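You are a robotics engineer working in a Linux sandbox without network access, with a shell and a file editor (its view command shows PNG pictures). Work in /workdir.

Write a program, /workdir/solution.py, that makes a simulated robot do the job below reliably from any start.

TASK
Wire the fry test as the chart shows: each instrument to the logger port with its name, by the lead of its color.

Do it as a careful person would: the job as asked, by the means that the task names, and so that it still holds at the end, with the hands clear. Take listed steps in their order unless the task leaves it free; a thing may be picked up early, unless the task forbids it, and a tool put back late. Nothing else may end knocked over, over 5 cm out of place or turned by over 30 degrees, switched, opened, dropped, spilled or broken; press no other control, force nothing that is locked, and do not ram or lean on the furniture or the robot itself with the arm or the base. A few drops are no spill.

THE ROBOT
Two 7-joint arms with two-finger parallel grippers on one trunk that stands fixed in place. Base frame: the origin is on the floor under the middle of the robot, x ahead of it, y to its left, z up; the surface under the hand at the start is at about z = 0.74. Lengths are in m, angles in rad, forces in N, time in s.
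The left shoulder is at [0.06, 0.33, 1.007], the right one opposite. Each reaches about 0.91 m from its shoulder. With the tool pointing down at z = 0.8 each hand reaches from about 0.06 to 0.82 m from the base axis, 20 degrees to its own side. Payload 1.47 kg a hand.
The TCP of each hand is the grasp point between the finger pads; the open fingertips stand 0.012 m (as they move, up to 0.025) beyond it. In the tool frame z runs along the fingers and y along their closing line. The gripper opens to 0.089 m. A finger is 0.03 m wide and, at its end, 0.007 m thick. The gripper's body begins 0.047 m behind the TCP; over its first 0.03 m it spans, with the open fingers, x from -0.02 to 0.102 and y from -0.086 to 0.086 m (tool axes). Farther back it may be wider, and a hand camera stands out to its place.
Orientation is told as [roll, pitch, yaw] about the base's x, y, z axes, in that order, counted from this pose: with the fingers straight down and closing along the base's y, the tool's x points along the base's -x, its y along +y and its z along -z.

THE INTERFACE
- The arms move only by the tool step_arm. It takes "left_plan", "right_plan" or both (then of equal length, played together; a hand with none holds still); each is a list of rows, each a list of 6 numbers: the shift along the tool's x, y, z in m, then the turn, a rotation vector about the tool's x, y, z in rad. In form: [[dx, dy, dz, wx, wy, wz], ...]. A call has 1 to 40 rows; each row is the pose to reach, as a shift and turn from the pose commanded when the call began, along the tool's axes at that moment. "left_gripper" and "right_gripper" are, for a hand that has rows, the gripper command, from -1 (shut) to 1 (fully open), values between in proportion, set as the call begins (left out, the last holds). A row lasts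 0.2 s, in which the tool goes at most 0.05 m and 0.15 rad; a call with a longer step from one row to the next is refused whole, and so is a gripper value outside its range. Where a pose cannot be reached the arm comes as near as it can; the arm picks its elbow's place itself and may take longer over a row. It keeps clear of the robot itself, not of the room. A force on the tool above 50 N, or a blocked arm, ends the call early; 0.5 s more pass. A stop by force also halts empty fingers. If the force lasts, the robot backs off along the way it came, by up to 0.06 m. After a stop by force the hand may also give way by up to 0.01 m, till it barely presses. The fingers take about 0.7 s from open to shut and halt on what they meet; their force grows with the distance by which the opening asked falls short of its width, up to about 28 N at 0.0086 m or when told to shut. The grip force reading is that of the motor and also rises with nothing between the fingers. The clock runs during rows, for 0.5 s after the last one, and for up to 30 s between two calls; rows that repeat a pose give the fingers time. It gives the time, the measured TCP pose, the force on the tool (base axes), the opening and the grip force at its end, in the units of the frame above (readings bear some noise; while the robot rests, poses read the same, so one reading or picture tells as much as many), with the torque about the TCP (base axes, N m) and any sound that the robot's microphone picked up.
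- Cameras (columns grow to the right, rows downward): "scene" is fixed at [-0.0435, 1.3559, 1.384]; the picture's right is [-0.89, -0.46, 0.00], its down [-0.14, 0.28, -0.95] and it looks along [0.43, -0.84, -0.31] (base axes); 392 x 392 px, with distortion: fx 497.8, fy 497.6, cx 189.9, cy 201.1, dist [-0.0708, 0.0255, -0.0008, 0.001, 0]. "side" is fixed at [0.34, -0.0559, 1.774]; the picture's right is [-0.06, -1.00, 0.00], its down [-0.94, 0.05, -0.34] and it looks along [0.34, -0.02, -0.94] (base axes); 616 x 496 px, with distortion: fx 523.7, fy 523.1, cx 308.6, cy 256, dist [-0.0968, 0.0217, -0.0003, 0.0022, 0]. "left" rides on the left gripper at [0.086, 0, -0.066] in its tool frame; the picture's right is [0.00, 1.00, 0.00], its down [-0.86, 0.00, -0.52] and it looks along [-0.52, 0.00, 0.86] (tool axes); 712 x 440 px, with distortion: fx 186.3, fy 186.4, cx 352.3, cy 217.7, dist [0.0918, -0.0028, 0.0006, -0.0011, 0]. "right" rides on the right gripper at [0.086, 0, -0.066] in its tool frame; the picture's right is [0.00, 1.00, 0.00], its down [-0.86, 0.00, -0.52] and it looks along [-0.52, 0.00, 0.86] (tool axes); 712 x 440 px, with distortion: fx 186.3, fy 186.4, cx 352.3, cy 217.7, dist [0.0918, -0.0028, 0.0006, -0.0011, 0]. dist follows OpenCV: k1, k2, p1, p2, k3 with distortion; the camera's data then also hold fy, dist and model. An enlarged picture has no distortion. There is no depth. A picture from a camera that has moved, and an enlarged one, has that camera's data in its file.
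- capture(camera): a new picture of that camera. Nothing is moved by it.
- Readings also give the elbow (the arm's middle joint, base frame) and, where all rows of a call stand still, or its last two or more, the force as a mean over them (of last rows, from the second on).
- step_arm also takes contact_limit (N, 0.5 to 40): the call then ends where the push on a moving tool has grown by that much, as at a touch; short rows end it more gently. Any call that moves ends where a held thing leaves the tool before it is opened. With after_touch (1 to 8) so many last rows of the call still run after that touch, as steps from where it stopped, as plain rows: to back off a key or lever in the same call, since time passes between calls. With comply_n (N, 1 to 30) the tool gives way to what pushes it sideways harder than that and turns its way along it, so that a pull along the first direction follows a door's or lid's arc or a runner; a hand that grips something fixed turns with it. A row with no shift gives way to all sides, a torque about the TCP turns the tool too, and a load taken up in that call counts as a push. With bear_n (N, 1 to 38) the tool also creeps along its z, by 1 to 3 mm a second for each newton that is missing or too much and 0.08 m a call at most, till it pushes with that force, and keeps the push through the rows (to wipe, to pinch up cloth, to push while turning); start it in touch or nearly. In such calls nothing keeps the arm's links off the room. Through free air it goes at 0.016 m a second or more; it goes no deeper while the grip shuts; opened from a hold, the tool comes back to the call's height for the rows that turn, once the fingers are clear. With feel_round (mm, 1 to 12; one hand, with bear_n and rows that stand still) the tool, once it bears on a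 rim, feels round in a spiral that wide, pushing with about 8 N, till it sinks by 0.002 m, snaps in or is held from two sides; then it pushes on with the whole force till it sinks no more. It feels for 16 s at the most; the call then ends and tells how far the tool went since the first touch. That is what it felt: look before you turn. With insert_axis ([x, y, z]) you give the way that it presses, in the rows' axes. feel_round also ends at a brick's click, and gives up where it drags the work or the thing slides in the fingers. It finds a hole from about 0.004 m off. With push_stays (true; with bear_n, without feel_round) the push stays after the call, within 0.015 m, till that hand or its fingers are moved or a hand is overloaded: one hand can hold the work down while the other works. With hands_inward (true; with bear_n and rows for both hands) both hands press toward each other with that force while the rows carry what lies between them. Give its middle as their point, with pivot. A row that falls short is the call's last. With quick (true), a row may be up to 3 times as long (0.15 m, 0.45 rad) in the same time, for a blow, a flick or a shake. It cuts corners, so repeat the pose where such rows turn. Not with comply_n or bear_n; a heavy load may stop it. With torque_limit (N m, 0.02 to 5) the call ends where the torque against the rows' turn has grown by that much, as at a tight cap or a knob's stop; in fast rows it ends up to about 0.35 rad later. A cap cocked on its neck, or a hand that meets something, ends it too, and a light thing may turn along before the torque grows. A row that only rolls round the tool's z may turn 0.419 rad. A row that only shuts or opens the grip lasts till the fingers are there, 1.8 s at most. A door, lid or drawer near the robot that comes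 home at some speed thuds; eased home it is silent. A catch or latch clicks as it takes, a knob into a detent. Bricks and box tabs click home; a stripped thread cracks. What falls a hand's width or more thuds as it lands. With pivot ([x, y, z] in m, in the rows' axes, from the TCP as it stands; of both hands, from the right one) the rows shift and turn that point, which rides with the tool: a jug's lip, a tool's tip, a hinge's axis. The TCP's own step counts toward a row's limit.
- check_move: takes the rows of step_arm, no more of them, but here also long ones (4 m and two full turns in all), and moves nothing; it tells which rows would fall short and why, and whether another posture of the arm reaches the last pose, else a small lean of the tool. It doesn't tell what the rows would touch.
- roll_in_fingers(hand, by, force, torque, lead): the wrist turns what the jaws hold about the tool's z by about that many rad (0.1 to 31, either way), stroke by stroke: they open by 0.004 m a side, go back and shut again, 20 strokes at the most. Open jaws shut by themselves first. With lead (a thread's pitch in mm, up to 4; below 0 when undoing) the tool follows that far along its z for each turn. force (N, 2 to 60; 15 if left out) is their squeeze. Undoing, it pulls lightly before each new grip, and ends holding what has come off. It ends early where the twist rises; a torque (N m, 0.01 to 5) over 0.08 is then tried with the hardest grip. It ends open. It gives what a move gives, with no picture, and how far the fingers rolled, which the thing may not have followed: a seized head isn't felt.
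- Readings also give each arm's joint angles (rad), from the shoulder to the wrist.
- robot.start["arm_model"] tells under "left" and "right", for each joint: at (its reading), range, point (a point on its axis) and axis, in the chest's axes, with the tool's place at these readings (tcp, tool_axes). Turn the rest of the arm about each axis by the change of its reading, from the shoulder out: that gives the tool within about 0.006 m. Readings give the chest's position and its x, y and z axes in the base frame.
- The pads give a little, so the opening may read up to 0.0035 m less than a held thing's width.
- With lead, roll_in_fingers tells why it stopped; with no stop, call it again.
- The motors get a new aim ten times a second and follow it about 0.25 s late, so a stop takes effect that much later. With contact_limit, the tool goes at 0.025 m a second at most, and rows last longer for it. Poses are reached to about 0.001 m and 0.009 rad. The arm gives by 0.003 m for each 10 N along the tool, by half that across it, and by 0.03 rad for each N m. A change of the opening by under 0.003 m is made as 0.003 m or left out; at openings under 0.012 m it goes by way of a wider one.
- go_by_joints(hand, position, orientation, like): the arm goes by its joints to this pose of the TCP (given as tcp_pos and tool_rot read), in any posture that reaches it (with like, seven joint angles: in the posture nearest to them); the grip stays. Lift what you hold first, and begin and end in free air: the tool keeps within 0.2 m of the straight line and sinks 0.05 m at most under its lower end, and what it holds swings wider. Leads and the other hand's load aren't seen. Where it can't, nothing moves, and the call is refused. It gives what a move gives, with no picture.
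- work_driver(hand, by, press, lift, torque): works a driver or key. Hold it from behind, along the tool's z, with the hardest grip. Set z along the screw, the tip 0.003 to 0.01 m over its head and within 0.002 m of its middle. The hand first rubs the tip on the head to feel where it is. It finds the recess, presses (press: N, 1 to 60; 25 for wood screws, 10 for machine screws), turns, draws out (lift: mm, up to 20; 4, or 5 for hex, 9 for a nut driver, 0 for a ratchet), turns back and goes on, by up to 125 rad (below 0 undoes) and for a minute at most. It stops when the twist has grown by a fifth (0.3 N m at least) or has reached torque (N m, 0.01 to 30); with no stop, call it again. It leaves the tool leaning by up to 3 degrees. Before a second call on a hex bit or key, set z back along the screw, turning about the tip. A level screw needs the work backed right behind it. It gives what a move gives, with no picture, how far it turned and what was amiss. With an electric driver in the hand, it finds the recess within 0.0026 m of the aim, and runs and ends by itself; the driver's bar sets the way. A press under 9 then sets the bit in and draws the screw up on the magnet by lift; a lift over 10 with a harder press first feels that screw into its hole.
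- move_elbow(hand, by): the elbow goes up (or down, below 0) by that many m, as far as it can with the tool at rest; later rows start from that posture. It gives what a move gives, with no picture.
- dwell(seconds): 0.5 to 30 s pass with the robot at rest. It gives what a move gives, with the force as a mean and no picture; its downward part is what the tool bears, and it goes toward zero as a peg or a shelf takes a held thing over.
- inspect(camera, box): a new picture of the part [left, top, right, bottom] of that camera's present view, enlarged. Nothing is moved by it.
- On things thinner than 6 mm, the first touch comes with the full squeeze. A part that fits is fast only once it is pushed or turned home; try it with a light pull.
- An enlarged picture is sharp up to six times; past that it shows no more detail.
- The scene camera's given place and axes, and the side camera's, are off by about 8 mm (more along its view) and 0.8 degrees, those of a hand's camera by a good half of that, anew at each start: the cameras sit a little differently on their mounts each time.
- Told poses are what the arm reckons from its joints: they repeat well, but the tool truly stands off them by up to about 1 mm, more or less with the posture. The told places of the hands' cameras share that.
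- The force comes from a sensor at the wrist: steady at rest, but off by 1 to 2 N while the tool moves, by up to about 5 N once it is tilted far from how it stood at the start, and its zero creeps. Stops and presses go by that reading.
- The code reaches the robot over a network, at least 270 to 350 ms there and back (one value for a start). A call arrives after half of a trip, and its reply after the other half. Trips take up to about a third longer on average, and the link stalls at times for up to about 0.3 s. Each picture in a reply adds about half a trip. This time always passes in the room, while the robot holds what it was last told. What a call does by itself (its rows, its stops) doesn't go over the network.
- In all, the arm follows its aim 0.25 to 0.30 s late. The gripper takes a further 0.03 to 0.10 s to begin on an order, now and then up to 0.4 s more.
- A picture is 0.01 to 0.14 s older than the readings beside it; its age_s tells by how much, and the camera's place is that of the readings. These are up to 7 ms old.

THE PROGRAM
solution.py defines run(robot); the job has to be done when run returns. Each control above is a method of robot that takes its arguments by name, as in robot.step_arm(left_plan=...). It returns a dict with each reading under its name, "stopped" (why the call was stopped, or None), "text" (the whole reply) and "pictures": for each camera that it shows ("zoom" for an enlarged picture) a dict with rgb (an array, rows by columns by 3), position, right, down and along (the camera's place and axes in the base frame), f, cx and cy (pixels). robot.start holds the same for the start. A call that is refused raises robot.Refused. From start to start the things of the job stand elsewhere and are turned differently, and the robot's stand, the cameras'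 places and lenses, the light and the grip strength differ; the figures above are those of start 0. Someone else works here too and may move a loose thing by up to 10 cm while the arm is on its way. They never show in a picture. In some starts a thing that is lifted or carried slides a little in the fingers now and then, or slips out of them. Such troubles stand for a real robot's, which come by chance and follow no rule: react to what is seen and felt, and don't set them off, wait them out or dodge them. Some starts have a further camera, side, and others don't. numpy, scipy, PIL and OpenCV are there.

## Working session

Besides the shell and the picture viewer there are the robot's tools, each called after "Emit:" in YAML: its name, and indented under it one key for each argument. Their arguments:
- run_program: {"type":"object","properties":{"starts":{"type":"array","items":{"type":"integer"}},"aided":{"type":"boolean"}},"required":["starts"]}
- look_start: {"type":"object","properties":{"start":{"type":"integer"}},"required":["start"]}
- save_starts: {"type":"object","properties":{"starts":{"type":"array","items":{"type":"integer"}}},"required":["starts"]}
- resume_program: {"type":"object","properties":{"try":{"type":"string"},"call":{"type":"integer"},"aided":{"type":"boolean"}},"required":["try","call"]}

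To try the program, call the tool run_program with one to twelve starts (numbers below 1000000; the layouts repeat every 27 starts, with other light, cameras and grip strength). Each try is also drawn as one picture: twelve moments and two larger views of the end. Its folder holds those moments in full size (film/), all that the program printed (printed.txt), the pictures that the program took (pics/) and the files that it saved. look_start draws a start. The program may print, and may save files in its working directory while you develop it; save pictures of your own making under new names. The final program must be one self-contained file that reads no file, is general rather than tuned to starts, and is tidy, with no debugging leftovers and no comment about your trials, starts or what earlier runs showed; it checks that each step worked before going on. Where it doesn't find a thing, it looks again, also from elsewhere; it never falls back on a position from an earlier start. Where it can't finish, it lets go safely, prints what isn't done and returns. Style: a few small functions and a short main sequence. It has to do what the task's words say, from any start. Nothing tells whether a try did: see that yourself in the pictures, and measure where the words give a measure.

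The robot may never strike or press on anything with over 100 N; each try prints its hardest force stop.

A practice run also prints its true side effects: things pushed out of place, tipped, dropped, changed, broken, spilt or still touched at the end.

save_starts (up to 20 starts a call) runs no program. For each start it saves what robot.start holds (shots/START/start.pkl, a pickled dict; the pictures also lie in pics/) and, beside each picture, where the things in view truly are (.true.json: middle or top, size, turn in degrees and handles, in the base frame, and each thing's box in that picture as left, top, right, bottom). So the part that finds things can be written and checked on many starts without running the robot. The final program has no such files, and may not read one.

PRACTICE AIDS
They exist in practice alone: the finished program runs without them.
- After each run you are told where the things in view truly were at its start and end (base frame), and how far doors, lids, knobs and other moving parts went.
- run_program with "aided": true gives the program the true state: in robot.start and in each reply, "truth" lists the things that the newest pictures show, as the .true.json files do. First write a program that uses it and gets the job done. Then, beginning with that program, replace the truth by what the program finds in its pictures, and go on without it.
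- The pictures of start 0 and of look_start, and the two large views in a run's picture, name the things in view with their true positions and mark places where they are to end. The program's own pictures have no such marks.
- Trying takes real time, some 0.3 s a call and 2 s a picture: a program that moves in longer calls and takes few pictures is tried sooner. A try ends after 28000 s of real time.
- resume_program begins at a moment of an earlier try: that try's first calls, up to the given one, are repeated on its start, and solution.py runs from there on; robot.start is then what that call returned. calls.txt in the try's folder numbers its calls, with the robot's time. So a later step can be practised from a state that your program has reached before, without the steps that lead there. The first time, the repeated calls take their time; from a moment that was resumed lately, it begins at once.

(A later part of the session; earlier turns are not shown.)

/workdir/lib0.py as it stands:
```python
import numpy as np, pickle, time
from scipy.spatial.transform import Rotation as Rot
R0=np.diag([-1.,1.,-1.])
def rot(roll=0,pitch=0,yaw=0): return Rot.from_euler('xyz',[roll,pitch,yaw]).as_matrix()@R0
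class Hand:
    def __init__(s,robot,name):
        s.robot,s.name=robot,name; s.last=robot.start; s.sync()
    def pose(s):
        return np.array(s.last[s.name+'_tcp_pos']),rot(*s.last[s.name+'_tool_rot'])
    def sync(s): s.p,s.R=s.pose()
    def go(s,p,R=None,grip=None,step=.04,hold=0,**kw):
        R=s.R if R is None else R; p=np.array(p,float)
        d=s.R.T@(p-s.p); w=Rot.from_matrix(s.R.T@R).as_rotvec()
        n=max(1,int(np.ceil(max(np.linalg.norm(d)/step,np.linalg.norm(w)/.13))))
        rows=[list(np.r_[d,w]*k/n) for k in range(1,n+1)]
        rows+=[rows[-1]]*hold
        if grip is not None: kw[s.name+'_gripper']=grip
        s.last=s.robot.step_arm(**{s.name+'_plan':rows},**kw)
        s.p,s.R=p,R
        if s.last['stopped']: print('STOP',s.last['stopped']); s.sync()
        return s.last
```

View /workdir/v/a.png

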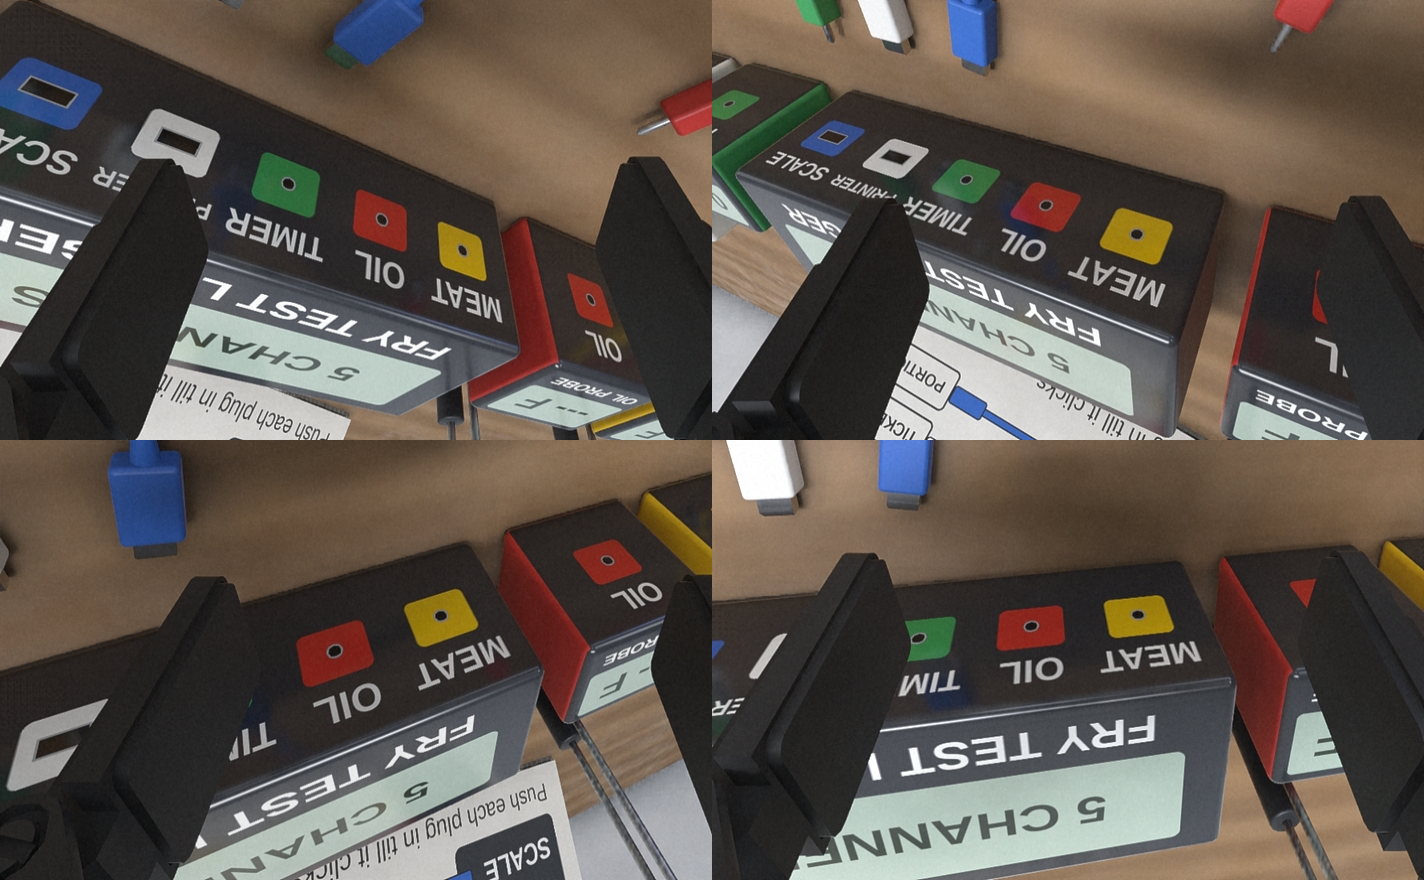

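```bash
cd /workdir; cat > ba0.py <<'EOF'
import pickle,cv2,numpy as np
from scipy import ndimage as ni
from scipy.optimize import least_squares
from scipy.spatial.transform import Rotation as Rot
from lib0 import rot
np.set_printoptions(precision=4,suppress=True)
o=pickle.load(open('runs/004_start0/out.pkl','rb'))
def masks(rgb):
    hsv=cv2.cvtColor(cv2.GaussianBlur(rgb,(0,0),.8),cv2.COLOR_RGB2HSV).astype(float); h,s,v=hsv[...,0]*2,hsv[...,1]/255,hsv[...,2]
    return dict(y=(h>38)&(h<65)&(s>.55)&(v>80),r=((h<12)|(h>340))&(s>.5)&(v>80),g=(h>100)&(h<170)&(s>.35)&(v>70),b=(h>200)&(h<240)&(s>.45)&(v>90),w=(s<.15)&(v>130))
obs=[]
for i in range(1,7):
    p=o[i][2]
    for c,m in masks(p['rgb']).items():
        cs,hi=cv2.findContours(m.astype(np.uint8),cv2.RETR_CCOMP,cv2.CHAIN_APPROX_NONE)
        for k,cn in enumerate(cs):
            par=hi[0][k][3]
            if par<0: continue
            a,A=cv2.contourArea(cn),cv2.contourArea(cs[par])
            if A<600 or A>8000 or a/A<.03 or a/A>.3: continue
            M=cv2.moments(cn); u=np.array([M['m10'],M['m01']])/M['m00']
            M=cv2.moments(cs[par]); U=np.array([M['m10'],M['m01']])/M['m00']
            if np.linalg.norm(u-U)>5: continue
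            obs.append((i,c,u,cs[par][:,0],cn[:,0]))
def cam(p,x):
    C=np.array([p['right'],p['down'],p['along']]).T
    return p['position']+C@x[:3], C@Rot.from_rotvec(x[3:6]).as_matrix()
def hit(p,x,u,X):
    c,C=cam(p,x); u=np.atleast_2d(u); d=np.c_[(u-[p['cx'],p['cy']])/p['f'],np.ones(len(u))]@C.T
    return c+d*((X-c[0])/d[:,:1])
pts=[];idx=[]
for i,c,u,_,_ in obs:
    P=hit(o[i][2],np.zeros(6),u,.745)[0]
    for k,(cc,Q) in enumerate(pts):
        if cc==c and np.linalg.norm(P-Q)<.04: break
    else: pts.append((c,P)); k=len(pts)-1
    idx.append(k)
def f(x):
    r=[]
    for (i,c,u,_,_),k in zip(obs,idx):
        p=o[i][2]; cc,C=cam(p,x); v=C.T@(x[6+3*k:9+3*k]-cc)
        r+=list((v[:2]/v[2]-(u-[p['cx'],p['cy']])/p['f'])*v[2]/.0003)
    return np.r_[r,x[:3]/.004,x[3:6]/.008,(x[6::3]-.745)/.05]
r=least_squares(f,np.r_[np.zeros(6),np.concatenate([P for _,P in pts])])
x=r.x; print(x[:6], np.sqrt(np.diag(np.linalg.inv(r.jac.T@r.jac)))[:9])
for k,(c,_) in enumerate(pts): print(c,x[6+3*k:9+3*k],idx.count(k))
for n,((i,c,u,cn,hn),k) in enumerate(zip(obs,idx)):
    P=hit(o[i][2],x,cn,x[6+3*k]);Q=hit(o[i][2],x,hn,x[6+3*k])
    print(i,c,k,r.fun[2*n:2*n+2]*.3,np.ptp(P,axis=0)[1:]*1e3,np.ptp(Q,axis=0)[1:]*1e3)
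np.save('v/x0.npy',x)
EOF
python3 ba0.py
```

```text
[ 0.0012 -0.0011  0.0043  0.0004  0.0029 -0.0001] [0.0009 0.0006 0.0007 0.0025 0.004  0.0029 0.0004 0.0004 0.0004]
y [0.7158 0.0542 0.7769] 6
r [0.7158 0.0121 0.7771] 6
g [ 0.7157 -0.03    0.7772] 4
r [0.7155 0.1351 0.7768] 3
b [ 0.7158 -0.1146  0.7773] 3
w [ 0.7159 -0.0723  0.7772] 3
g [ 0.745  -0.2486  0.758 ] 1
w [0.745  0.1191 0.8157] 1
w [0.745  0.0379 0.8061] 1
1 y 0 [-0.0846  0.0876] [25.8207 21.654 ] [6.8158 7.0607]
1 r 1 [-0.0625  0.0549] [25.8751 21.0644] [6.8365 6.5057]
1 g 2 [-0.0215 -0.0194] [25.4038 21.031 ] [7.2695 7.0259]
2 y 0 [-0.0223 -0.0054] [25.6941 21.4913] [6.6136 6.2727]
2 r 1 [-0.0266 -0.0016] [25.6395 21.4501] [6.9544 6.7069]
2 r 3 [-0.0139 -0.0807] [25.6336 21.5219] [7.0825 6.2868]
2 g 2 [ 0.0172 -0.0257] [25.275 20.973] [7.13   7.1344]
2 b 4 [-0.0873 -0.0092] [25.3326 20.916 ] [16.0583  8.4817]
2 w 5 [-0.074 -0.003] [25.098  20.5149] [15.0982  7.1609]
3 y 0 [-0.0397  0.0481] [25.9824 21.7471] [6.9323 6.789 ]
3 r 3 [ 0.0271 -0.0105] [26.2602 21.8261] [7.9112 7.0297]
3 r 1 [-0.0783  0.075 ] [25.3443 21.4653] [7.2862 6.9506]
3 g 2 [-0.0094  0.0434] [25.295  21.2554] [6.8429 6.9367]
3 b 4 [0.0153 0.0466] [25.3237 21.2116] [15.531   8.2093]
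3 w 5 [0.0068 0.065 ] [25.1134 20.9634] [14.8829  7.417 ]
4 y 0 [ 0.0681 -0.102 ] [25.6515 21.6332] [6.552  6.7872]
4 r 1 [ 0.0505 -0.06  ] [25.7624 21.5968] [6.9391 6.9451]
4 g 2 [-0.0022 -0.0026] [25.4829 21.2432] [7.3547 7.3976]
4 g 6 [0. 0.] [30.2424 24.7086] [11.5098  9.5254]
4 b 4 [0.069  0.0069] [25.1065 20.9563] [17.3661  9.0725]
4 w 5 [ 0.065  -0.0292] [25.0206 20.9782] [15.1349  7.5419]
5 y 0 [0.1565 0.0041] [25.5253 21.5524] [6.8011 6.7317]
5 r 1 [ 0.1832 -0.0159] [25.2416 21.2953] [6.7092 6.9216]
5 r 3 [0.027  0.0903] [25.611  21.5105] [6.78   6.8425]
5 w 7 [0. 0.] [47.5358 12.2609] [12.9253  5.6734]
6 y 0 [-0.0611 -0.0602] [25.5239 21.726 ] [6.5999 6.9184]
6 r 1 [-0.0958 -0.103 ] [25.411  21.5807] [6.9062 7.0894]
6 w 8 [-0. -0.] [12.7812 10.3256] [5.9903 3.154 ]
```

```bash
cd /workdir; cat > lib0.py <<'EOF'
import numpy as np, pickle, time
from scipy.spatial.transform import Rotation as Rot
np.set_printoptions(precision=4,suppress=True)
R0=np.diag([-1.,1.,-1.])
def rot(roll=0,pitch=0,yaw=0): return Rot.from_euler('xyz',[roll,pitch,yaw]).as_matrix()@R0
STD=('time','left_','right_','chest','text','pictures','truth')
OUT=[]
class Hand:
    def __init__(s,robot,name):
        s.robot,s.name=robot,name; s.take(robot.start)
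        s.cam=(np.array([[0,1,0],[-.856,0,-.517],[-.517,0,.856]]).T,np.array([.0866,0,-.0667]))
    def take(s,r):
        s.last=r; s.p,s.R=np.array(r[s.name+'_tcp_pos']),rot(*r[s.name+'_tool_rot'])
    def say(s,tag):
        r=s.last; n=s.name
        print(tag,'t',r['time'],r[n+'_tcp_pos'],r[n+'_tool_rot'],'F',r[n+'_contact_force'],'T',r[n+'_wrist_torque'],'gap',r[n+'_finger_gap'],r[n+'_grip_force'],{k:v for k,v in r.items() if not k.startswith(STD) and v is not None and 'allow' not in k})
    def go(s,p,R=None,gap=None,step=.04,hold=0,tag='',**kw):
        R=s.R if R is None else R; p=np.array(p,float)
        d=s.R.T@(p-s.p); w=Rot.from_matrix(s.R.T@R).as_rotvec()
        n=max(1,int(np.ceil(max(np.linalg.norm(d)/step,np.linalg.norm(w)/.13))))
        rows=[list(np.r_[d,w]*k/n) for k in range(1,n+1)]
        rows+=[rows[-1]]*hold
        return s.rows(rows,gap,tag,**kw)
    def rows(s,rows,gap=None,tag='',**kw):
        if gap is not None: kw[s.name+'_gripper']=min(1,gap/.0445-1)
        s.take(s.robot.step_arm(**{s.name+'_plan':rows},**kw)); s.say(tag)
        return s.last
    def shot(s,tag,P=None,z=6):
        if P is None: r=s.robot.capture(camera=s.name)
        else:
            Rc=s.R@s.cam[0]; pc=s.p+s.R@s.cam[1]
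            v=Rc.T@(np.array(P)-pc); x,y=v[0]/v[2],v[1]/v[2]; k=1+.09*(x*x+y*y)
            u,w=352+186.3*x*k,218+186.3*y*k
            a,b=356/z,220/z
            u=min(max(u,a),712-a); w=min(max(w,b),440-b)
            r=s.robot.inspect(camera=s.name,box=[u-a,w-b,u+a,w+b])
        OUT.append((tag,s.name,list(r['pictures'].values())[0],{k:v for k,v in s.last.items() if k!='pictures'},r.get('truth')))
        pickle.dump(OUT,open('out.pkl','wb'))
        return r
EOF
cat > show.py <<'EOF'
import pickle,cv2,numpy as np,sys,glob
d=sorted(glob.glob('runs/*'))[-1] if sys.argv[1]=='-' else glob.glob(f'runs/{sys.argv[1]}*')[0]
o=pickle.load(open(d+'/out.pkl','rb'))
idx=[int(a) for a in sys.argv[2:]] or range(len(o))
ims=[]
for i in idx:
    im=cv2.resize(o[i][2]['rgb'][:,:,::-1],(712,440)); cv2.putText(im,f'{i} {o[i][0]}',(5,25),0,.8,(0,255,255),2); ims.append(im)
if len(ims)%2: ims.append(ims[0]*0)
cv2.imwrite('v/a.png',np.vstack([np.hstack(ims[i:i+2]) for i in range(0,len(ims),2)]))
EOF
cat lib0.py > solution.py; cat >> solution.py <<'EOF'
def run(robot):
    L=Hand(robot,'left')
    L.go([.70,.08,.85],rot(0,-.15,0),gap=.089,hold=1); L.shot('redtop',[.612,.101,.745],6)
    L.go([.69,.0,.85],rot(0,-.25,0),hold=1); L.shot('bluetop',[.652,-.031,.745],6)
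    L.go([.6,.16,.80],rot(0,-.3,0),gap=.03)
    for g in (.03,.0135):
        L.go([.62,.17,.775],rot(0,-.3,0),gap=g,hold=3)
        L.go([.62,.17,.755],rot(0,-.3,0),step=.002,contact_limit=3,tag='touch')
        L.take(robot.dwell(seconds=.5)); L.say('dwell')
        z=L.p[2]
    yaw=np.radians(-19); a=np.array([np.cos(yaw),np.sin(yaw),0])
    c=np.array([.612,.101,0])
    L.go([.62,.17,.80],gap=.03)
    g=c+a*(.013-.0235)
    L.go(g+[0,0,.80],rot(0,-.3,yaw),hold=1)
    L.go(g+[0,0,z+.002],rot(0,-.3,yaw),hold=1); L.shot('pre',c+[0,0,.746],6)
    L.go(L.p,gap=0,hold=3,tag='close'); L.shot('closed',c+[0,0,.746],6)
    L.go(g+[0,0,.80],rot(0,-.3,yaw),hold=1)
    tip=np.array([.0235+.014,0,.7465-(z+.002)])
    S=np.array([.7158,.0121,.777])
    L.go(S-tip+[-.03,0,0],rot(0,-.3,0),hold=1); L.shot('held',L.p+tip*.7,6)
    L.go(S-tip+[-.004,0,0],rot(0,-.3,0),hold=1); L.shot('near',L.p+tip*.7,6)
    r=robot.inspect(camera='scene',box=[130,180,230,280]); OUT.append(('scene','scene',r['pictures']['zoom'],{}))
    L.go(S-tip+[.02,0,0],rot(0,-.3,0),step=.001,contact_limit=4,tag='ins'); L.shot('ins',L.p+tip*.7,6)
    L.go(S-tip+[.025,0,0],rot(0,-.3,0),step=.001,contact_limit=30,tag='ins2'); print(L.last['text']); L.shot('ins2',L.p+tip*.7,6)
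    L.go(L.p,gap=.03,hold=3,tag='open'); L.shot('open',L.p+tip*.7,6)
    L.go(L.p+[-.02,0,.05]); L.shot('end')
EOF
```

```text
(no output)
```

Emit:
run_program:
  starts: [0]
  aided: true

```text
start 0: the program ran to its end; ended at 46 s after 31 calls; force stops 0; side effects: none; picture: runs/005_start0/film.png
truly, at the start (base frame, m): yellow lead middle [0.542, 0.11, 0.744]; yellow plug middle [0.665, 0.235, 0.747], turned -106.0 degrees; yellow plug middle [0.577, -0.062, 0.747], turned -106.0 degrees; red lead middle [0.596, 0.222, 0.743]; red plug middle [0.682, 0.309, 0.746], turned -109.0 degrees; red plug middle [0.612, 0.101, 0.746], turned -109.0 degrees; green lead middle [0.588, -0.235, 0.743]; green plug middle [0.651, -0.125, 0.746], turned -95.0 degrees; green plug middle [0.631, -0.354, 0.746], turned -95.0 degrees; white lead middle [0.566, -0.24, 0.743]; white plug middle [0.65, -0.081, 0.745], turned -92.0 degrees; white plug middle [0.641, -0.403, 0.745], turned -92.0 degrees; blue lead middle [0.506, -0.214, 0.741]; blue plug middle [0.652, -0.031, 0.745], turned -102.0 degrees; blue plug middle [0.568, -0.441, 0.745], turned -102.0 degrees
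truly, at the end (base frame, m): yellow lead middle [0.542, 0.108, 0.743]; yellow plug middle [0.666, 0.224, 0.747], turned -112.0 degrees; yellow plug middle [0.577, -0.062, 0.747], turned -106.0 degrees; red lead middle [0.64, 0.121, 0.754]; red plug middle [0.669, 0.248, 0.746], turned -68.0 degrees; red plug middle [0.703, 0.012, 0.776], turned -90.0 degrees; green lead middle [0.588, -0.235, 0.743]; green plug middle [0.651, -0.125, 0.746], turned -95.0 degrees; green plug middle [0.631, -0.354, 0.746], turned -95.0 degrees; white lead middle [0.566, -0.24, 0.743]; white plug middle [0.65, -0.081, 0.745], turned -92.0 degrees; white plug middle [0.641, -0.403, 0.745], turned -92.0 degrees; blue lead middle [0.506, -0.214, 0.741]; blue plug middle [0.652, -0.031, 0.745], turned -102.0 degrees; blue plug middle [0.568, -0.441, 0.745], turned -102.0 degrees; wiring chart middle [1.058, -0.047, 0.873], turned -108.0 degrees
ap 0.0132 27.7 {}
 t 27.7 [0.6023, 0.1054, 0.7996] [-0.003, -0.297, -0.335] F [0.6, -0.3, -0.5] T [0.05, 0.06, 0.0] gap 0.0128 27.6 {}
 t 29.5 [0.6485, 0.0106, 0.8011] [0.003, -0.304, 0.0] F [0.1, 0.6, -0.5] T [-0.07, 0.0, -0.02] gap 0.0132 28.0 {}
 t 31.1 [0.6744, 0.0134, 0.801] [0.0, -0.295, 0.0] F [0.1, -0.2, -0.5] T [0.04, 0.0, 0.02] gap 0.0132 28.0 {}
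ins t 35.2 [0.6818, 0.012, 0.8005] [-0.002, -0.295, 0.0] F [-0.2, -0.5, -0.7] T [0.03, 0.03, -0.01] gap 0.0128 27.7 {'stopped': "stopped in row 12 (left hand): the force on the tool changed by as much as was asked; the commanded pose now lies on the row's line, as far along as the tool got", 'stopped in row 12 (left hand)': "the force on the tool changed by as much as was asked; the commanded pose now lies on the row's line, as far along as the tool got"}
ins2 t 41.3 [0.6918, 0.0118, 0.8004] [0.009, -0.291, -0.003] F [-3.6, 0.1, 0.0] T [0.04, 0.02, 0.01] gap 0.0132 27.7 {'stopped': "stopped in row 22 (left hand): the force on the tool changed by as much as was asked; the commanded pose now lies on the row's line, as far along as the tool got", 'heard': 'snap', 'stopped in row 22 (left hand)': "the force on the tool changed by as much as was asked; the commanded pose now lies on the row's line, as far along as the tool got"}
time: 41.3
left_tcp_pos: [0.6918, 0.0118, 0.8004]
left_tool_rot: [0.009, -0.291, -0.003]
left_contact_force: [-3.6, 0.1, 0.0]
left_wrist_torque: [0.04, 0.02, 0.01]
left_finger_gap: 0.0132
left_grip_force: 27.7
left_joint angles: [0.419, 0.841, 0.108, 1.375, -0.346, 0.7, -2.423]
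left_elbow: [0.289, 0.2222, 1.163]
right_tcp_pos: [0.5347, -0.3624, 1.0094]
right_tool_rot: [0.0, -0.002, 0.002]
right_contact_force: [0.2, -0.1, -0.1]
right_wrist_torque: [0.01, 0.02, -0.01]
right_finger_gap: 0.0888
right_grip_force: 0.1
right_joint angles: [-1.74, -0.429, 1.461, 1.906, 0.443, 1.311, 2.73]
right_elbow: [0.1311, -0.2241, 1.2761]
left joints allow a turn about the tool's z of: [0.873, -6.109]
chest position: [-0.0001, 0.0001, 1.007]
chest axes: [[1.0, 0.0, 0.0001], [0.0, 1.0, 0.0], [-0.0001, 0.0, 1.0]]
heard: snap
stopped in row 22 (left hand): the force on the tool changed by as much as was asked; the commanded pose now lies on the row's line, as far along as the tool got
open t 43.6 [0.6928, 0.0131, 0.8021] [0.002, -0.302, 0.0] F [-0.2, -0.4, 0.1] T [0.07, -0.02, 0.02] gap 0.03 0.0 {}
 t 45.4 [0.6725, 0.0124, 0.8518] [0.002, -0.302, 0.0] F [0.2, -0.3, 0.3] T [0.06, 0.04, 0.01] gap 0.03 0.0 {}
```

```bash
cd /workdir; head -14 runs/005_start0/printed.txt | cut -c1-170; python3 show.py - 0 1 2 3 4 5 7 8
```

```text
 t 3.1 [0.7007, 0.0802, 0.8491] [0.0, -0.15, 0.002] F [-0.3, -0.3, 0.1] T [0.05, -0.04, 0.0] gap 0.0888 0.0 {}
 t 5.4 [0.6889, -0.0002, 0.8511] [0.003, -0.246, -0.002] F [0.4, 0.5, 0.1] T [-0.07, 0.06, -0.02] gap 0.0888 0.0 {}
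 t 8.4 [0.6016, 0.1588, 0.7988] [-0.003, -0.303, 0.002] F [0.3, 0.2, -0.1] T [-0.01, 0.03, -0.01] gap 0.03 0.0 {}
 t 10.9 [0.6194, 0.1703, 0.7755] [-0.003, -0.303, 0.002] F [0.1, -0.2, 0.1] T [0.04, 0.0, 0.0] gap 0.03 0.1 {}
touch t 12.8 [0.6192, 0.1711, 0.7686] [-0.003, -0.303, 0.002] F [0.4, 0.1, 0.5] T [0.0, 0.05, -0.01] gap 0.03 0.1 {'stopped': "stopped in row 6 (left hand): the force on 
dwell t 14.1 [0.6193, 0.171, 0.7686] [0.005, -0.3, 0.0] F [0.3, -0.1, -0.5] T [0.02, 0.02, 0.0] gap 0.03 0.1 {}
 t 15.7 [0.6196, 0.1699, 0.7752] [-0.003, -0.304, 0.002] F [0.2, -0.1, -0.4] T [0.03, 0.01, 0.0] gap 0.014 0.1 {}
touch t 17.5 [0.6202, 0.1694, 0.7687] [-0.003, -0.304, 0.002] F [0.3, 0.1, 0.3] T [0.0, 0.04, 0.0] gap 0.014 0.0 {'stopped': "stopped in row 5 (left hand): the force on t
dwell t 18.8 [0.6202, 0.1695, 0.7687] [-0.003, -0.304, 0.002] F [0.4, 0.1, 0.2] T [0.0, 0.06, 0.0] gap 0.014 0.1 {}
 t 20.4 [0.6205, 0.1698, 0.8005] [-0.005, -0.297, -0.004] F [0.2, 0.2, -0.3] T [-0.02, 0.02, -0.01] gap 0.03 0.0 {}
 t 22.2 [0.6023, 0.1047, 0.7993] [0.002, -0.302, -0.33] F [0.6, -0.1, 0.2] T [0.03, 0.08, 0.0] gap 0.03 0.0 {}
 t 23.4 [0.6016, 0.1044, 0.7708] [0.002, -0.302, -0.33] F [0.3, 0.1, 0.3] T [-0.01, 0.04, -0.01] gap 0.03 0.1 {}
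close t 26.0 [0.6015, 0.1045, 0.7709] [0.002, -0.302, -0.33] F [0.3, 0.1, 0.0] T [-0.01, 0.04, -0.01] gap 0.0132 27.7 {}
 t 27.7 [0.6023, 0.1054, 0.7996] [-0.003, -0.297, -0.335] F [0.6, -0.3, -0.5] T [0.05, 0.06, 0.0] gap 0.0128 27.6 {}
```

View /workdir/v/a.png

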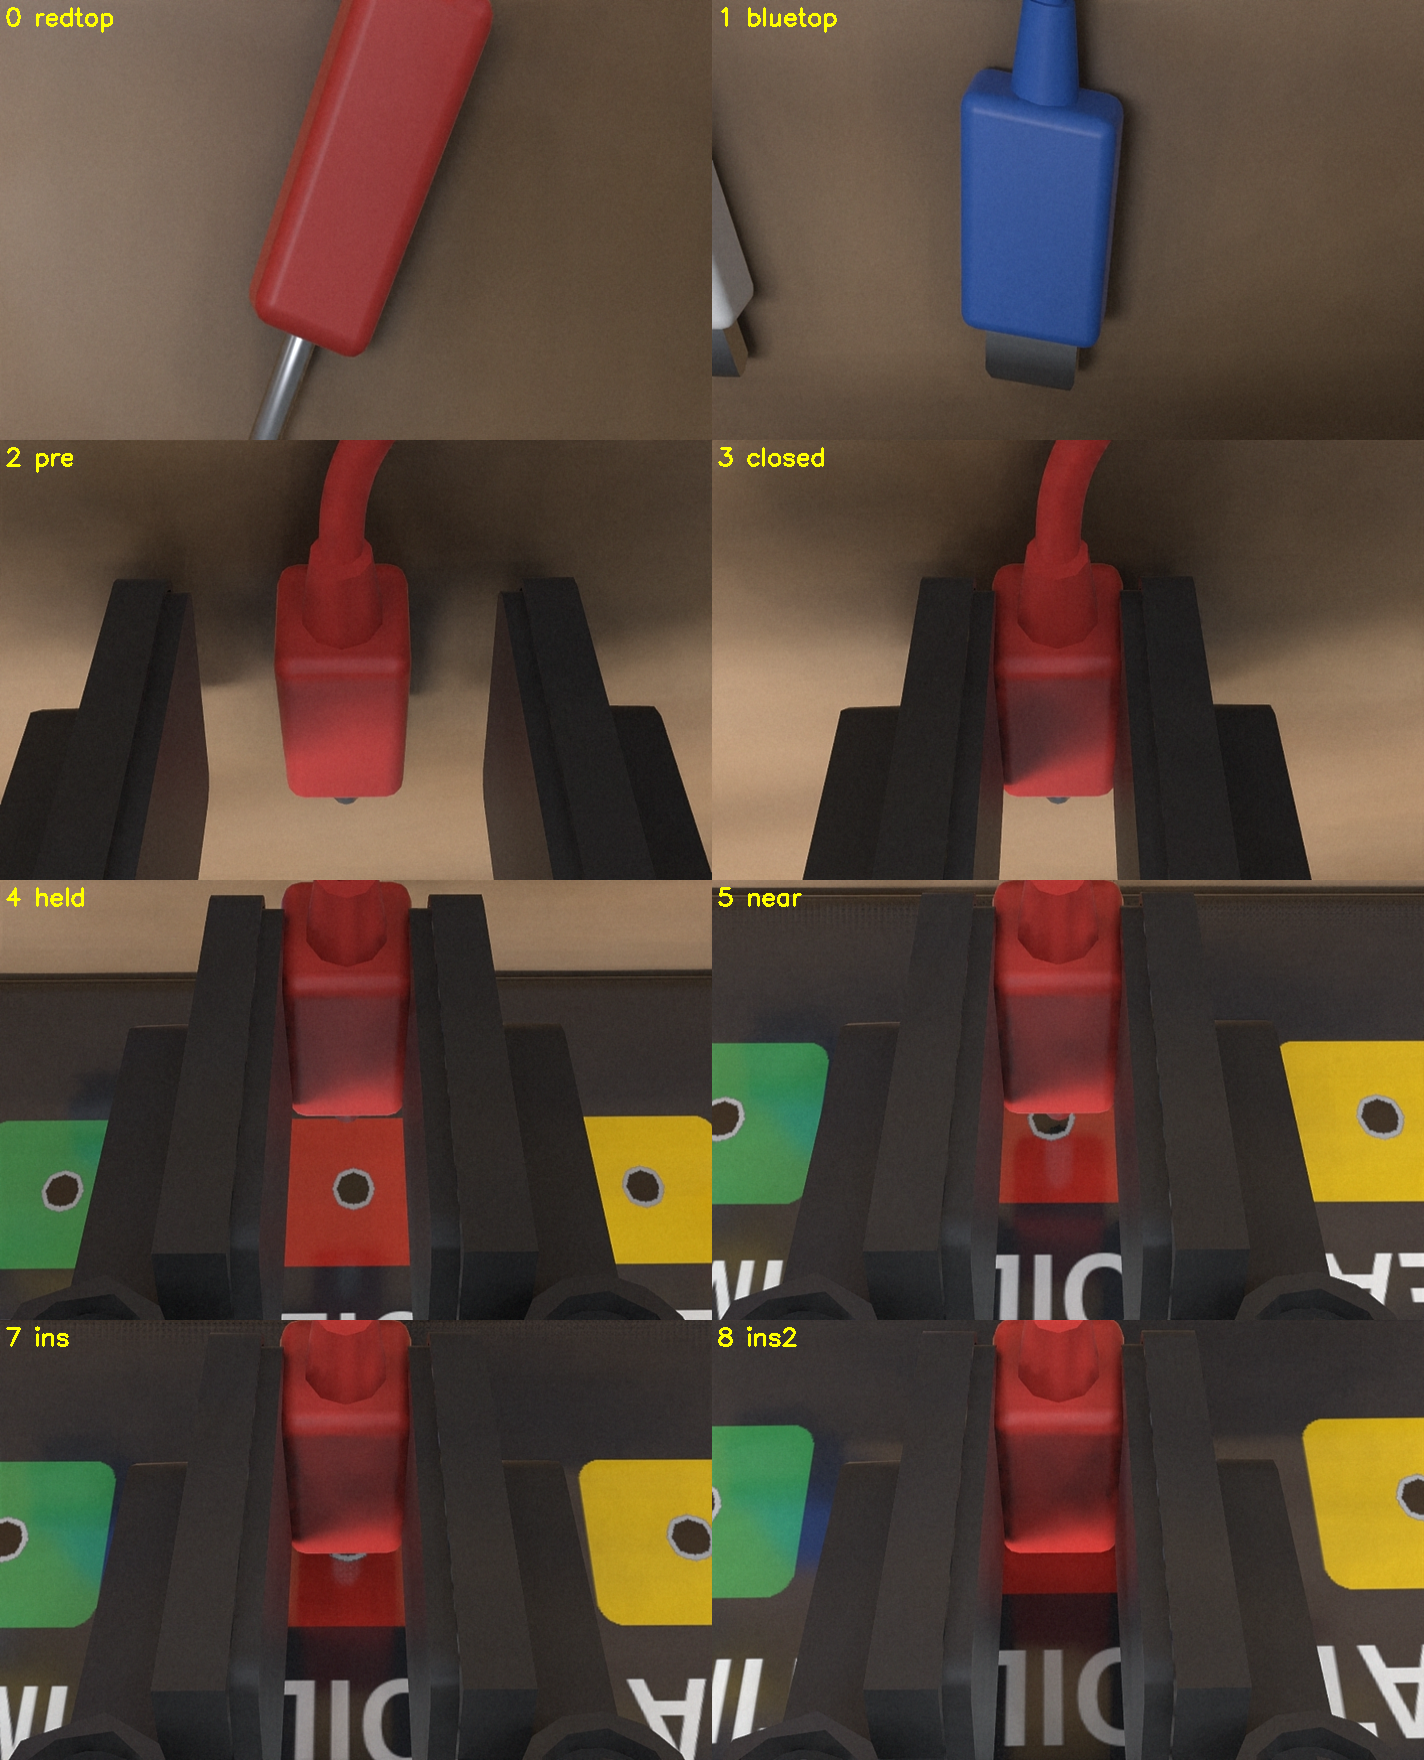

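View /workdir/runs/005_start0/film.png

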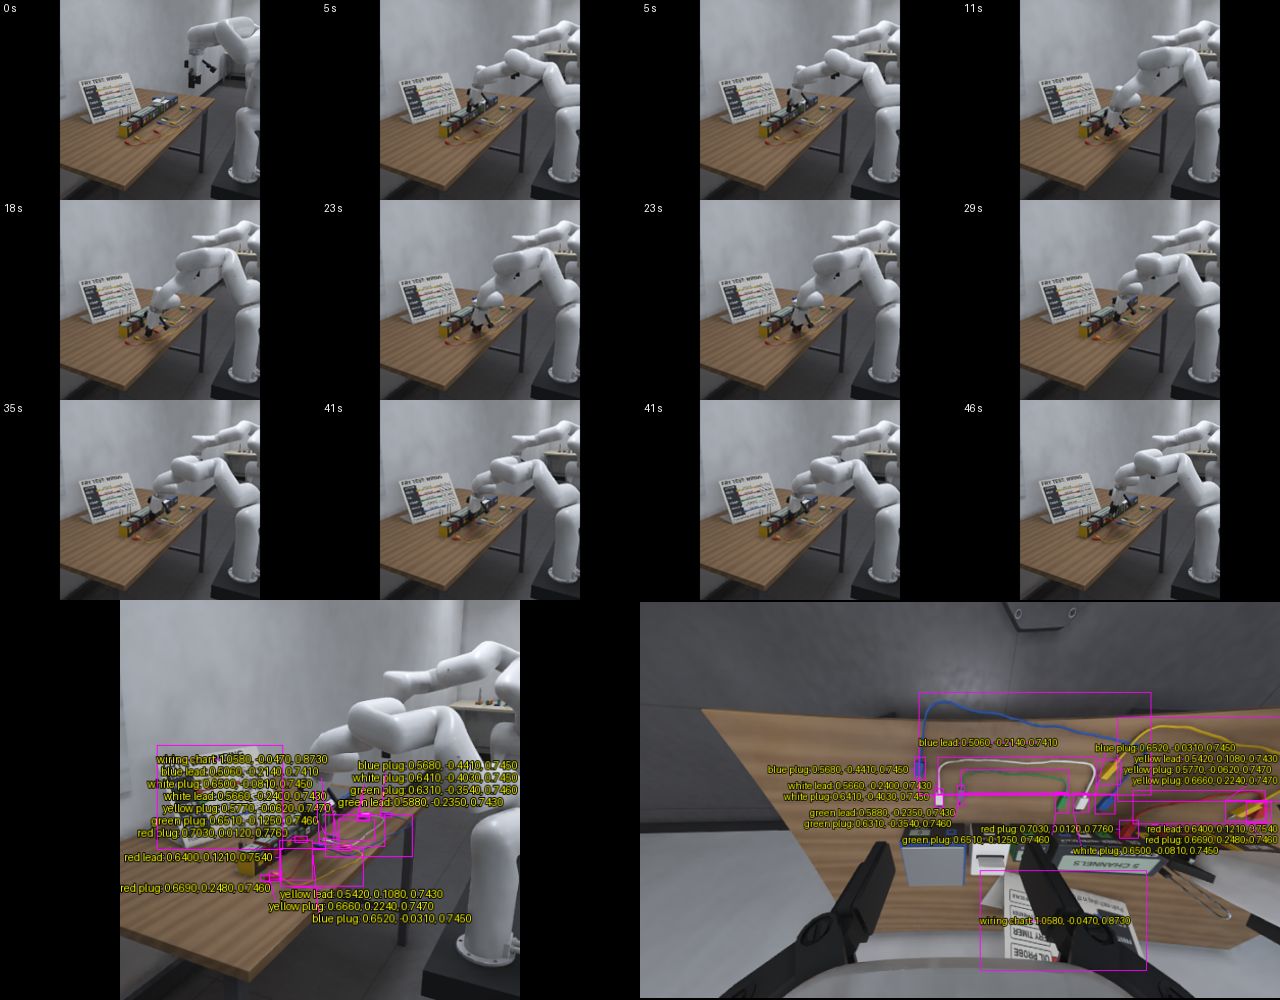

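```bash
cd /workdir; ls -la --time-style=full-iso runs/005_start0 | head; cat > meas.py <<'EOF'
import pickle,cv2,numpy as np
from scipy.spatial.transform import Rotation as Rot
x=np.load('v/x0.npy')
def cam(p):
    C=np.array([p['right'],p['down'],p['along']]).T
    return p['position']+C@x[:3], C@Rot.from_rotvec(x[3:6]).as_matrix()
def top(p,c,yaw,z,s=1e-4,w=900,h=300):
    a=np.array([np.cos(yaw),np.sin(yaw),0]); b=np.array([a[1],-a[0],0])
    U,V=np.meshgrid((np.arange(w)-w/2)*s,(np.arange(h)-h/2)*s)
    P=np.array([*c,z])+U[...,None]*a+V[...,None]*b
    o,C=cam(p); v=(P-o)@C
    im=cv2.remap(p['rgb'][:,:,::-1].copy(),(v[...,0]/v[...,2]*p['f']+p['cx']).astype('f'),(v[...,1]/v[...,2]*p['f']+p['cy']).astype('f'),1)
    for k in range(0,w,50): cv2.line(im,(k,0),(k,12),(0,255,255)); cv2.putText(im,str((k-w//2)//10),(k-8,25),0,.4,(0,255,255))
    for k in range(0,h,50): cv2.line(im,(0,k),(12,k),(0,255,255))
    return im
o5=pickle.load(open('runs/005_start0/out.pkl','rb')); o4=pickle.load(open('runs/004_start0/out.pkl','rb'))
r=np.radians
cv2.imwrite('v/b.png',np.vstack([np.hstack([top(o5[0][2],(.612,.101),r(-19),.7465),top(o5[1][2],(.652,-.031),r(-12),.7455)]),np.hstack([top(o4[14][2],(.612,.101),r(-19),.7465),top(o4[10][2],(.639,-.055),r(-17),.7455)]),np.hstack([top(o4[9][2],(.577,-.062),r(-16),.7475),top(o4[9][2],(.652,-.031),r(-12),.7455)])]))
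EOF
python3 meas.py
```

```text
total 10728
drwxr-xr-x 4 agent agent    4096 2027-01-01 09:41:30.408711938 +0000 .
drwxr-xr-x 5 agent agent    4096 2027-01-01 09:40:03.220708261 +0000 ..
-rw-r--r-- 1 agent agent     558 1970-01-01 00:00:00.000000000 +0000 calls.txt
drwxr-xr-x 2 agent agent    4096 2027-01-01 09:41:30.400711938 +0000 film
-rw-r--r-- 1 agent agent  957362 1970-01-01 00:00:00.000000000 +0000 film.png
-rw-r--r-- 1 agent agent 9992447 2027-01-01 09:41:23.864936682 +0000 out.pkl
drwxr-xr-x 2 agent agent    4096 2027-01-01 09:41:23.850161551 +0000 pics
-rw-r--r-- 1 agent agent    4648 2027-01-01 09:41:22.752711615 +0000 printed.txt
-rw-r--r-- 1 agent agent    3709 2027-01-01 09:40:03.226599985 +0000 solution.py
```

View /workdir/v/b.png

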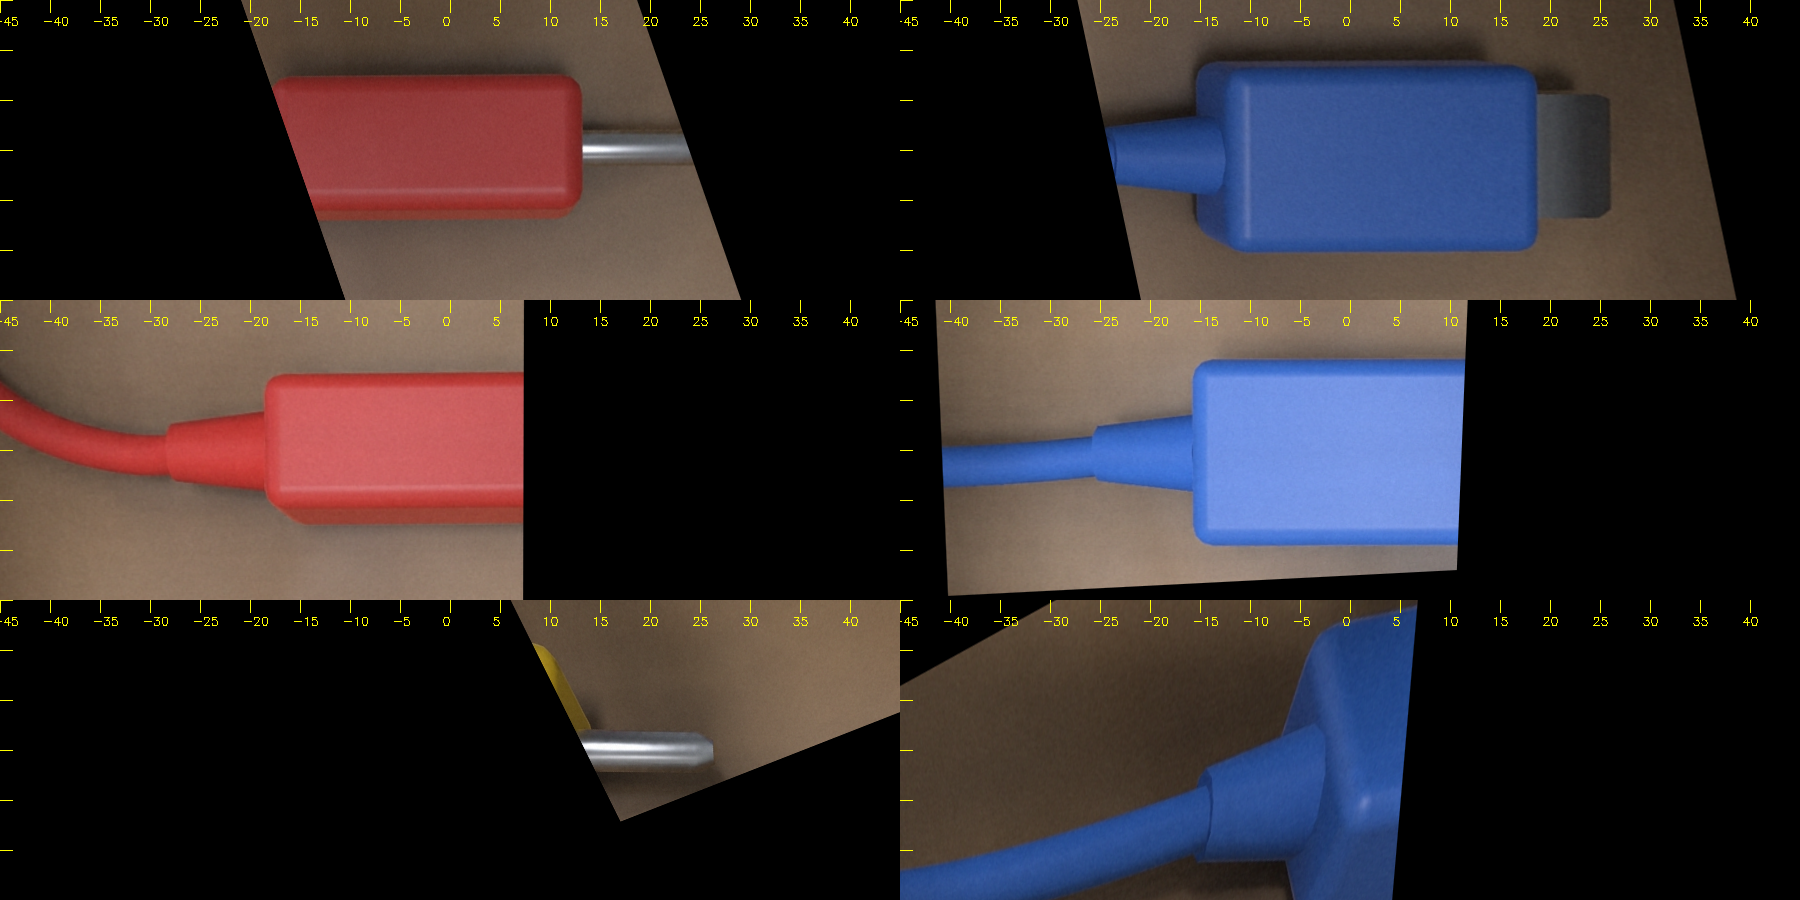

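```bash
cd /workdir; cat lib0.py > solution.py; cat >> solution.py <<'EOF'
def settle(H,n=1):
    for k in range(n):
        H.take(H.robot.dwell(seconds=.5))
        if n>1: H.say('   dwell')
def fine(H,p,R):
    H.go(p,R,tag='#'); settle(H); H.go(p,R,tag='#'); settle(H)
def trial(H,c,yaw,S,front,pin,h,offs):
    a=np.array([np.cos(yaw),np.sin(yaw),0]); g=np.array([*c,0])+a*(front-.0235)
    H.go(g+[0,0,.82],rot(0,-.3,yaw),gap=.032); settle(H,4)
    H.go(g+[0,0,.7705],rot(0,-.3,yaw)); settle(H,3)
    H.go(H.p,gap=0,hold=1,tag='close'); z=H.p[2]
    H.go(g+[0,0,.81]); 
    tip=np.array([.0235+pin,0,.74+h/2-z])
    H.go(S-tip+[-.02,0,0],rot(0,-.3,0)); settle(H,3); H.shot('held',H.p+tip*.5,6)
    for dy,dz,ang in offs:
        D=Rot.from_euler('xyz',np.radians(ang)).as_matrix(); t=D@tip; R=D@rot(0,-.3,0)
        o=np.array([0,dy,dz])*1e-3
        fine(H,S-t+o+[-.004,0,0],R)
        e=H.p+H.R@R.T@t-S
        H.go(H.p+[.012,0,0],step=.001,contact_limit=4,tag='#')
        f=H.p+H.R@R.T@t-S
        print('OFF',dy,dz,ang,'before',e*1e3,'after',f*1e3,H.last[H.name+'_contact_force'],H.last.get('heard'))
        H.go(H.p+[-.008,0,0],tag='#')
    H.shot('held2',H.p+tip*.5,6)
    fine(H,S-tip+[-.004,0,0],rot(0,-.3,0))
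    for k in range(10):
        H.go(H.p+[.003,0,0],rot(0,-.3,0),step=.001,hold=2,tag='push')
        if H.last.get('heard') or H.last[H.name+'_contact_force'][0]<-35: break
    H.go(H.p,gap=.03,hold=1,tag='open')
    H.go(H.p+[-.02,0,.06]); H.shot('end',S,3)
def run(robot):
    L=Hand(robot,'left'); R=Hand(robot,'right')
    Z=(0,0,0)
    offs=[(0,0,Z),(1,0,Z),(2,0,Z),(3,0,Z),(-1,0,Z),(-2,0,Z),(-3,0,Z),(0,1,Z),(0,2,Z),(0,3,Z),(0,-1,Z),(0,-2,Z),(0,-3,Z),(0,0,(0,5,0)),(0,0,(0,0,5)),(0,0,(5,0,0))]
    trial(R,(.652,-.031),np.radians(-12),np.array([.7158,-.1140,.777]),.0155,.009,.011,offs)
    R.go([.5,-.35,.95],rot())
    trial(L,(.612,.101),np.radians(-19),np.array([.7158,.0121,.777]),.013,.014,.013,offs)
    L.go([.45,.35,1.0],rot())
    r=robot.inspect(camera='side',box=[100,200,500,400]); OUT.append(('side','side',r['pictures']['zoom'],{})); pickle.dump(OUT,open('out.pkl','wb'))
EOF
```

```text
(no output)
```

Emit:
run_program:
  starts: [0]

```text
start 0: the program ran to its end; ended at 391 s after 261 calls; force stops 0; side effects: none; picture: runs/006_start0/film.png
truly, at the start (base frame, m): yellow lead middle [0.542, 0.11, 0.744]; yellow plug middle [0.665, 0.235, 0.747], turned -106.0 degrees; yellow plug middle [0.577, -0.062, 0.747], turned -106.0 degrees; red lead middle [0.596, 0.222, 0.743]; red plug middle [0.682, 0.309, 0.746], turned -109.0 degrees; red plug middle [0.612, 0.101, 0.746], turned -109.0 degrees; green lead middle [0.588, -0.235, 0.743]; green plug middle [0.651, -0.125, 0.746], turned -95.0 degrees; green plug middle [0.631, -0.354, 0.746], turned -95.0 degrees; white lead middle [0.566, -0.24, 0.743]; white plug middle [0.65, -0.081, 0.745], turned -92.0 degrees; white plug middle [0.641, -0.403, 0.745], turned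 -92.0 degrees; blue lead middle [0.506, -0.214, 0.741]; blue plug middle [0.652, -0.031, 0.745], turned -102.0 degrees; blue plug middle [0.568, -0.441, 0.745], turned -102.0 degrees
truly, at the end (base frame, m): yellow lead middle [0.543, 0.108, 0.743]; yellow plug middle [0.666, 0.22, 0.747], turned -116.0 degrees; yellow plug middle [0.577, -0.062, 0.747], turned -107.0 degrees; red lead middle [0.64, 0.121, 0.755]; red plug middle [0.674, 0.244, 0.746], turned -74.0 degrees; red plug middle [0.703, 0.012, 0.776], turned -90.0 degrees; green lead middle [0.588, -0.235, 0.743]; green plug middle [0.651, -0.125, 0.746], turned -95.0 degrees; green plug middle [0.631, -0.354, 0.746], turned -95.0 degrees; white lead middle [0.566, -0.24, 0.743]; white plug middle [0.65, -0.081, 0.745], turned -92.0 degrees; white plug middle [0.641, -0.403, 0.745], turned -92.0 degrees; blue lead middle [0.506, -0.214, 0.741]; blue plug middle [0.652, -0.031, 0.745], turned -102.0 degrees; blue plug middle [0.568, -0.441, 0.745], turned -102.0 degrees
1, 0.04, -0.01] gap 0.0128 27.4 {}
# t 354.1 [0.6752, 0.0102, 0.8] [0.092, -0.3, -0.026] F [0.2, -0.1, 0.1] T [0.0, 0.0, -0.01] gap 0.0128 28.0 {}
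# t 356.4 [0.6744, 0.0103, 0.7999] [0.09, -0.3, -0.026] F [0.4, -0.2, -0.2] T [0.01, 0.04, 0.0] gap 0.0128 28.0 {}
# t 361.1 [0.6824, 0.0096, 0.7996] [0.092, -0.295, -0.026] F [-0.2, 0.1, -0.5] T [-0.03, 0.01, -0.02] gap 0.0128 27.5 {'stopped': "stopped in row 12 (left hand): the force on the tool changed by as much as was asked; the commanded pose now lies on the row's line, as far along as the tool got", 'stopped in row 12 (left hand)': "the force on the tool changed by as much as was asked; the commanded pose now lies on the row's line, as far along as the tool got"}
OFF 0 0 (5, 0, 0) before [-3.875   0.196   0.0278] after [ 4.0102 -0.4351 -0.4535] [-0.2, 0.1, -0.5] None
# t 362.1 [0.6742, 0.01, 0.7993] [0.094, -0.295, -0.026] F [0.5, 0.1, -0.5] T [-0.01, 0.03, -0.02] gap 0.0128 27.8 {}
# t 363.8 [0.6745, 0.0119, 0.8009] [0.003, -0.3, 0.0] F [0.4, 0.5, -0.2] T [-0.08, 0.03, -0.05] gap 0.0128 27.4 {}
# t 366.2 [0.6745, 0.0122, 0.8008] [-0.005, -0.304, -0.005] F [0.5, -0.1, -0.3] T [0.01, 0.06, -0.01] gap 0.0128 27.9 {}
push t 369.6 [0.677, 0.0117, 0.8004] [0.004, -0.3, 0.0] F [0.4, 0.0, -0.4] T [-0.01, 0.03, -0.01] gap 0.0128 28.1 {}
push t 371.6 [0.6798, 0.012, 0.7999] [0.004, -0.3, 0.0] F [0.0, -0.1, -0.6] T [0.0, -0.02, -0.01] gap 0.0128 27.5 {}
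push t 373.7 [0.6816, 0.0118, 0.7993] [-0.004, -0.299, 0.001] F [-3.0, 0.8, -0.4] T [0.01, 0.04, 0.01] gap 0.0128 28.4 {}
push t 375.8 [0.683, 0.0117, 0.7994] [-0.003, -0.297, 0.0] F [-6.0, 1.2, 0.5] T [-0.04, 0.05, 0.0] gap 0.0128 28.0 {}
push t 377.8 [0.6861, 0.0119, 0.7995] [0.005, -0.297, -0.002] F [-6.6, 1.4, 1.2] T [-0.01, 0.1, 0.02] gap 0.0128 28.0 {}
push t 379.9 [0.6872, 0.0116, 0.7996] [0.006, -0.293, -0.002] F [-10.9, 2.8, 2.5] T [0.0, 0.17, 0.05] gap 0.0128 28.0 {}
push t 381.9 [0.6884, 0.0121, 0.7994] [-0.005, -0.297, 0.004] F [-14.7, 4.2, 3.9] T [0.05, 0.25, 0.1] gap 0.0128 27.9 {}
push t 384.0 [0.6921, 0.0119, 0.7994] [0.0, -0.302, 0.002] F [-14.4, 3.7, 3.6] T [0.06, 0.22, 0.09] gap 0.0132 28.0 {'heard': 'snap'}
open t 385.9 [0.6921, 0.012, 0.7994] [0.0, -0.3, 0.002] F [0.0, 0.4, -0.2] T [-0.06, -0.02, -0.03] gap 0.03 0.1 {}
 t 387.2 [0.6773, 0.0125, 0.8601] [-0.005, -0.316, 0.004] F [0.5, -0.2, 0.2] T [0.01, 0.04, -0.01] gap 0.03 0.1 {}
 t 390.7 [0.4504, 0.3501, 0.9992] [-0.002, -0.005, 0.0] F [-0.1, 0.0, 0.0] T [-0.04, -0.01, -0.01] gap 0.03 0.0 {}
```

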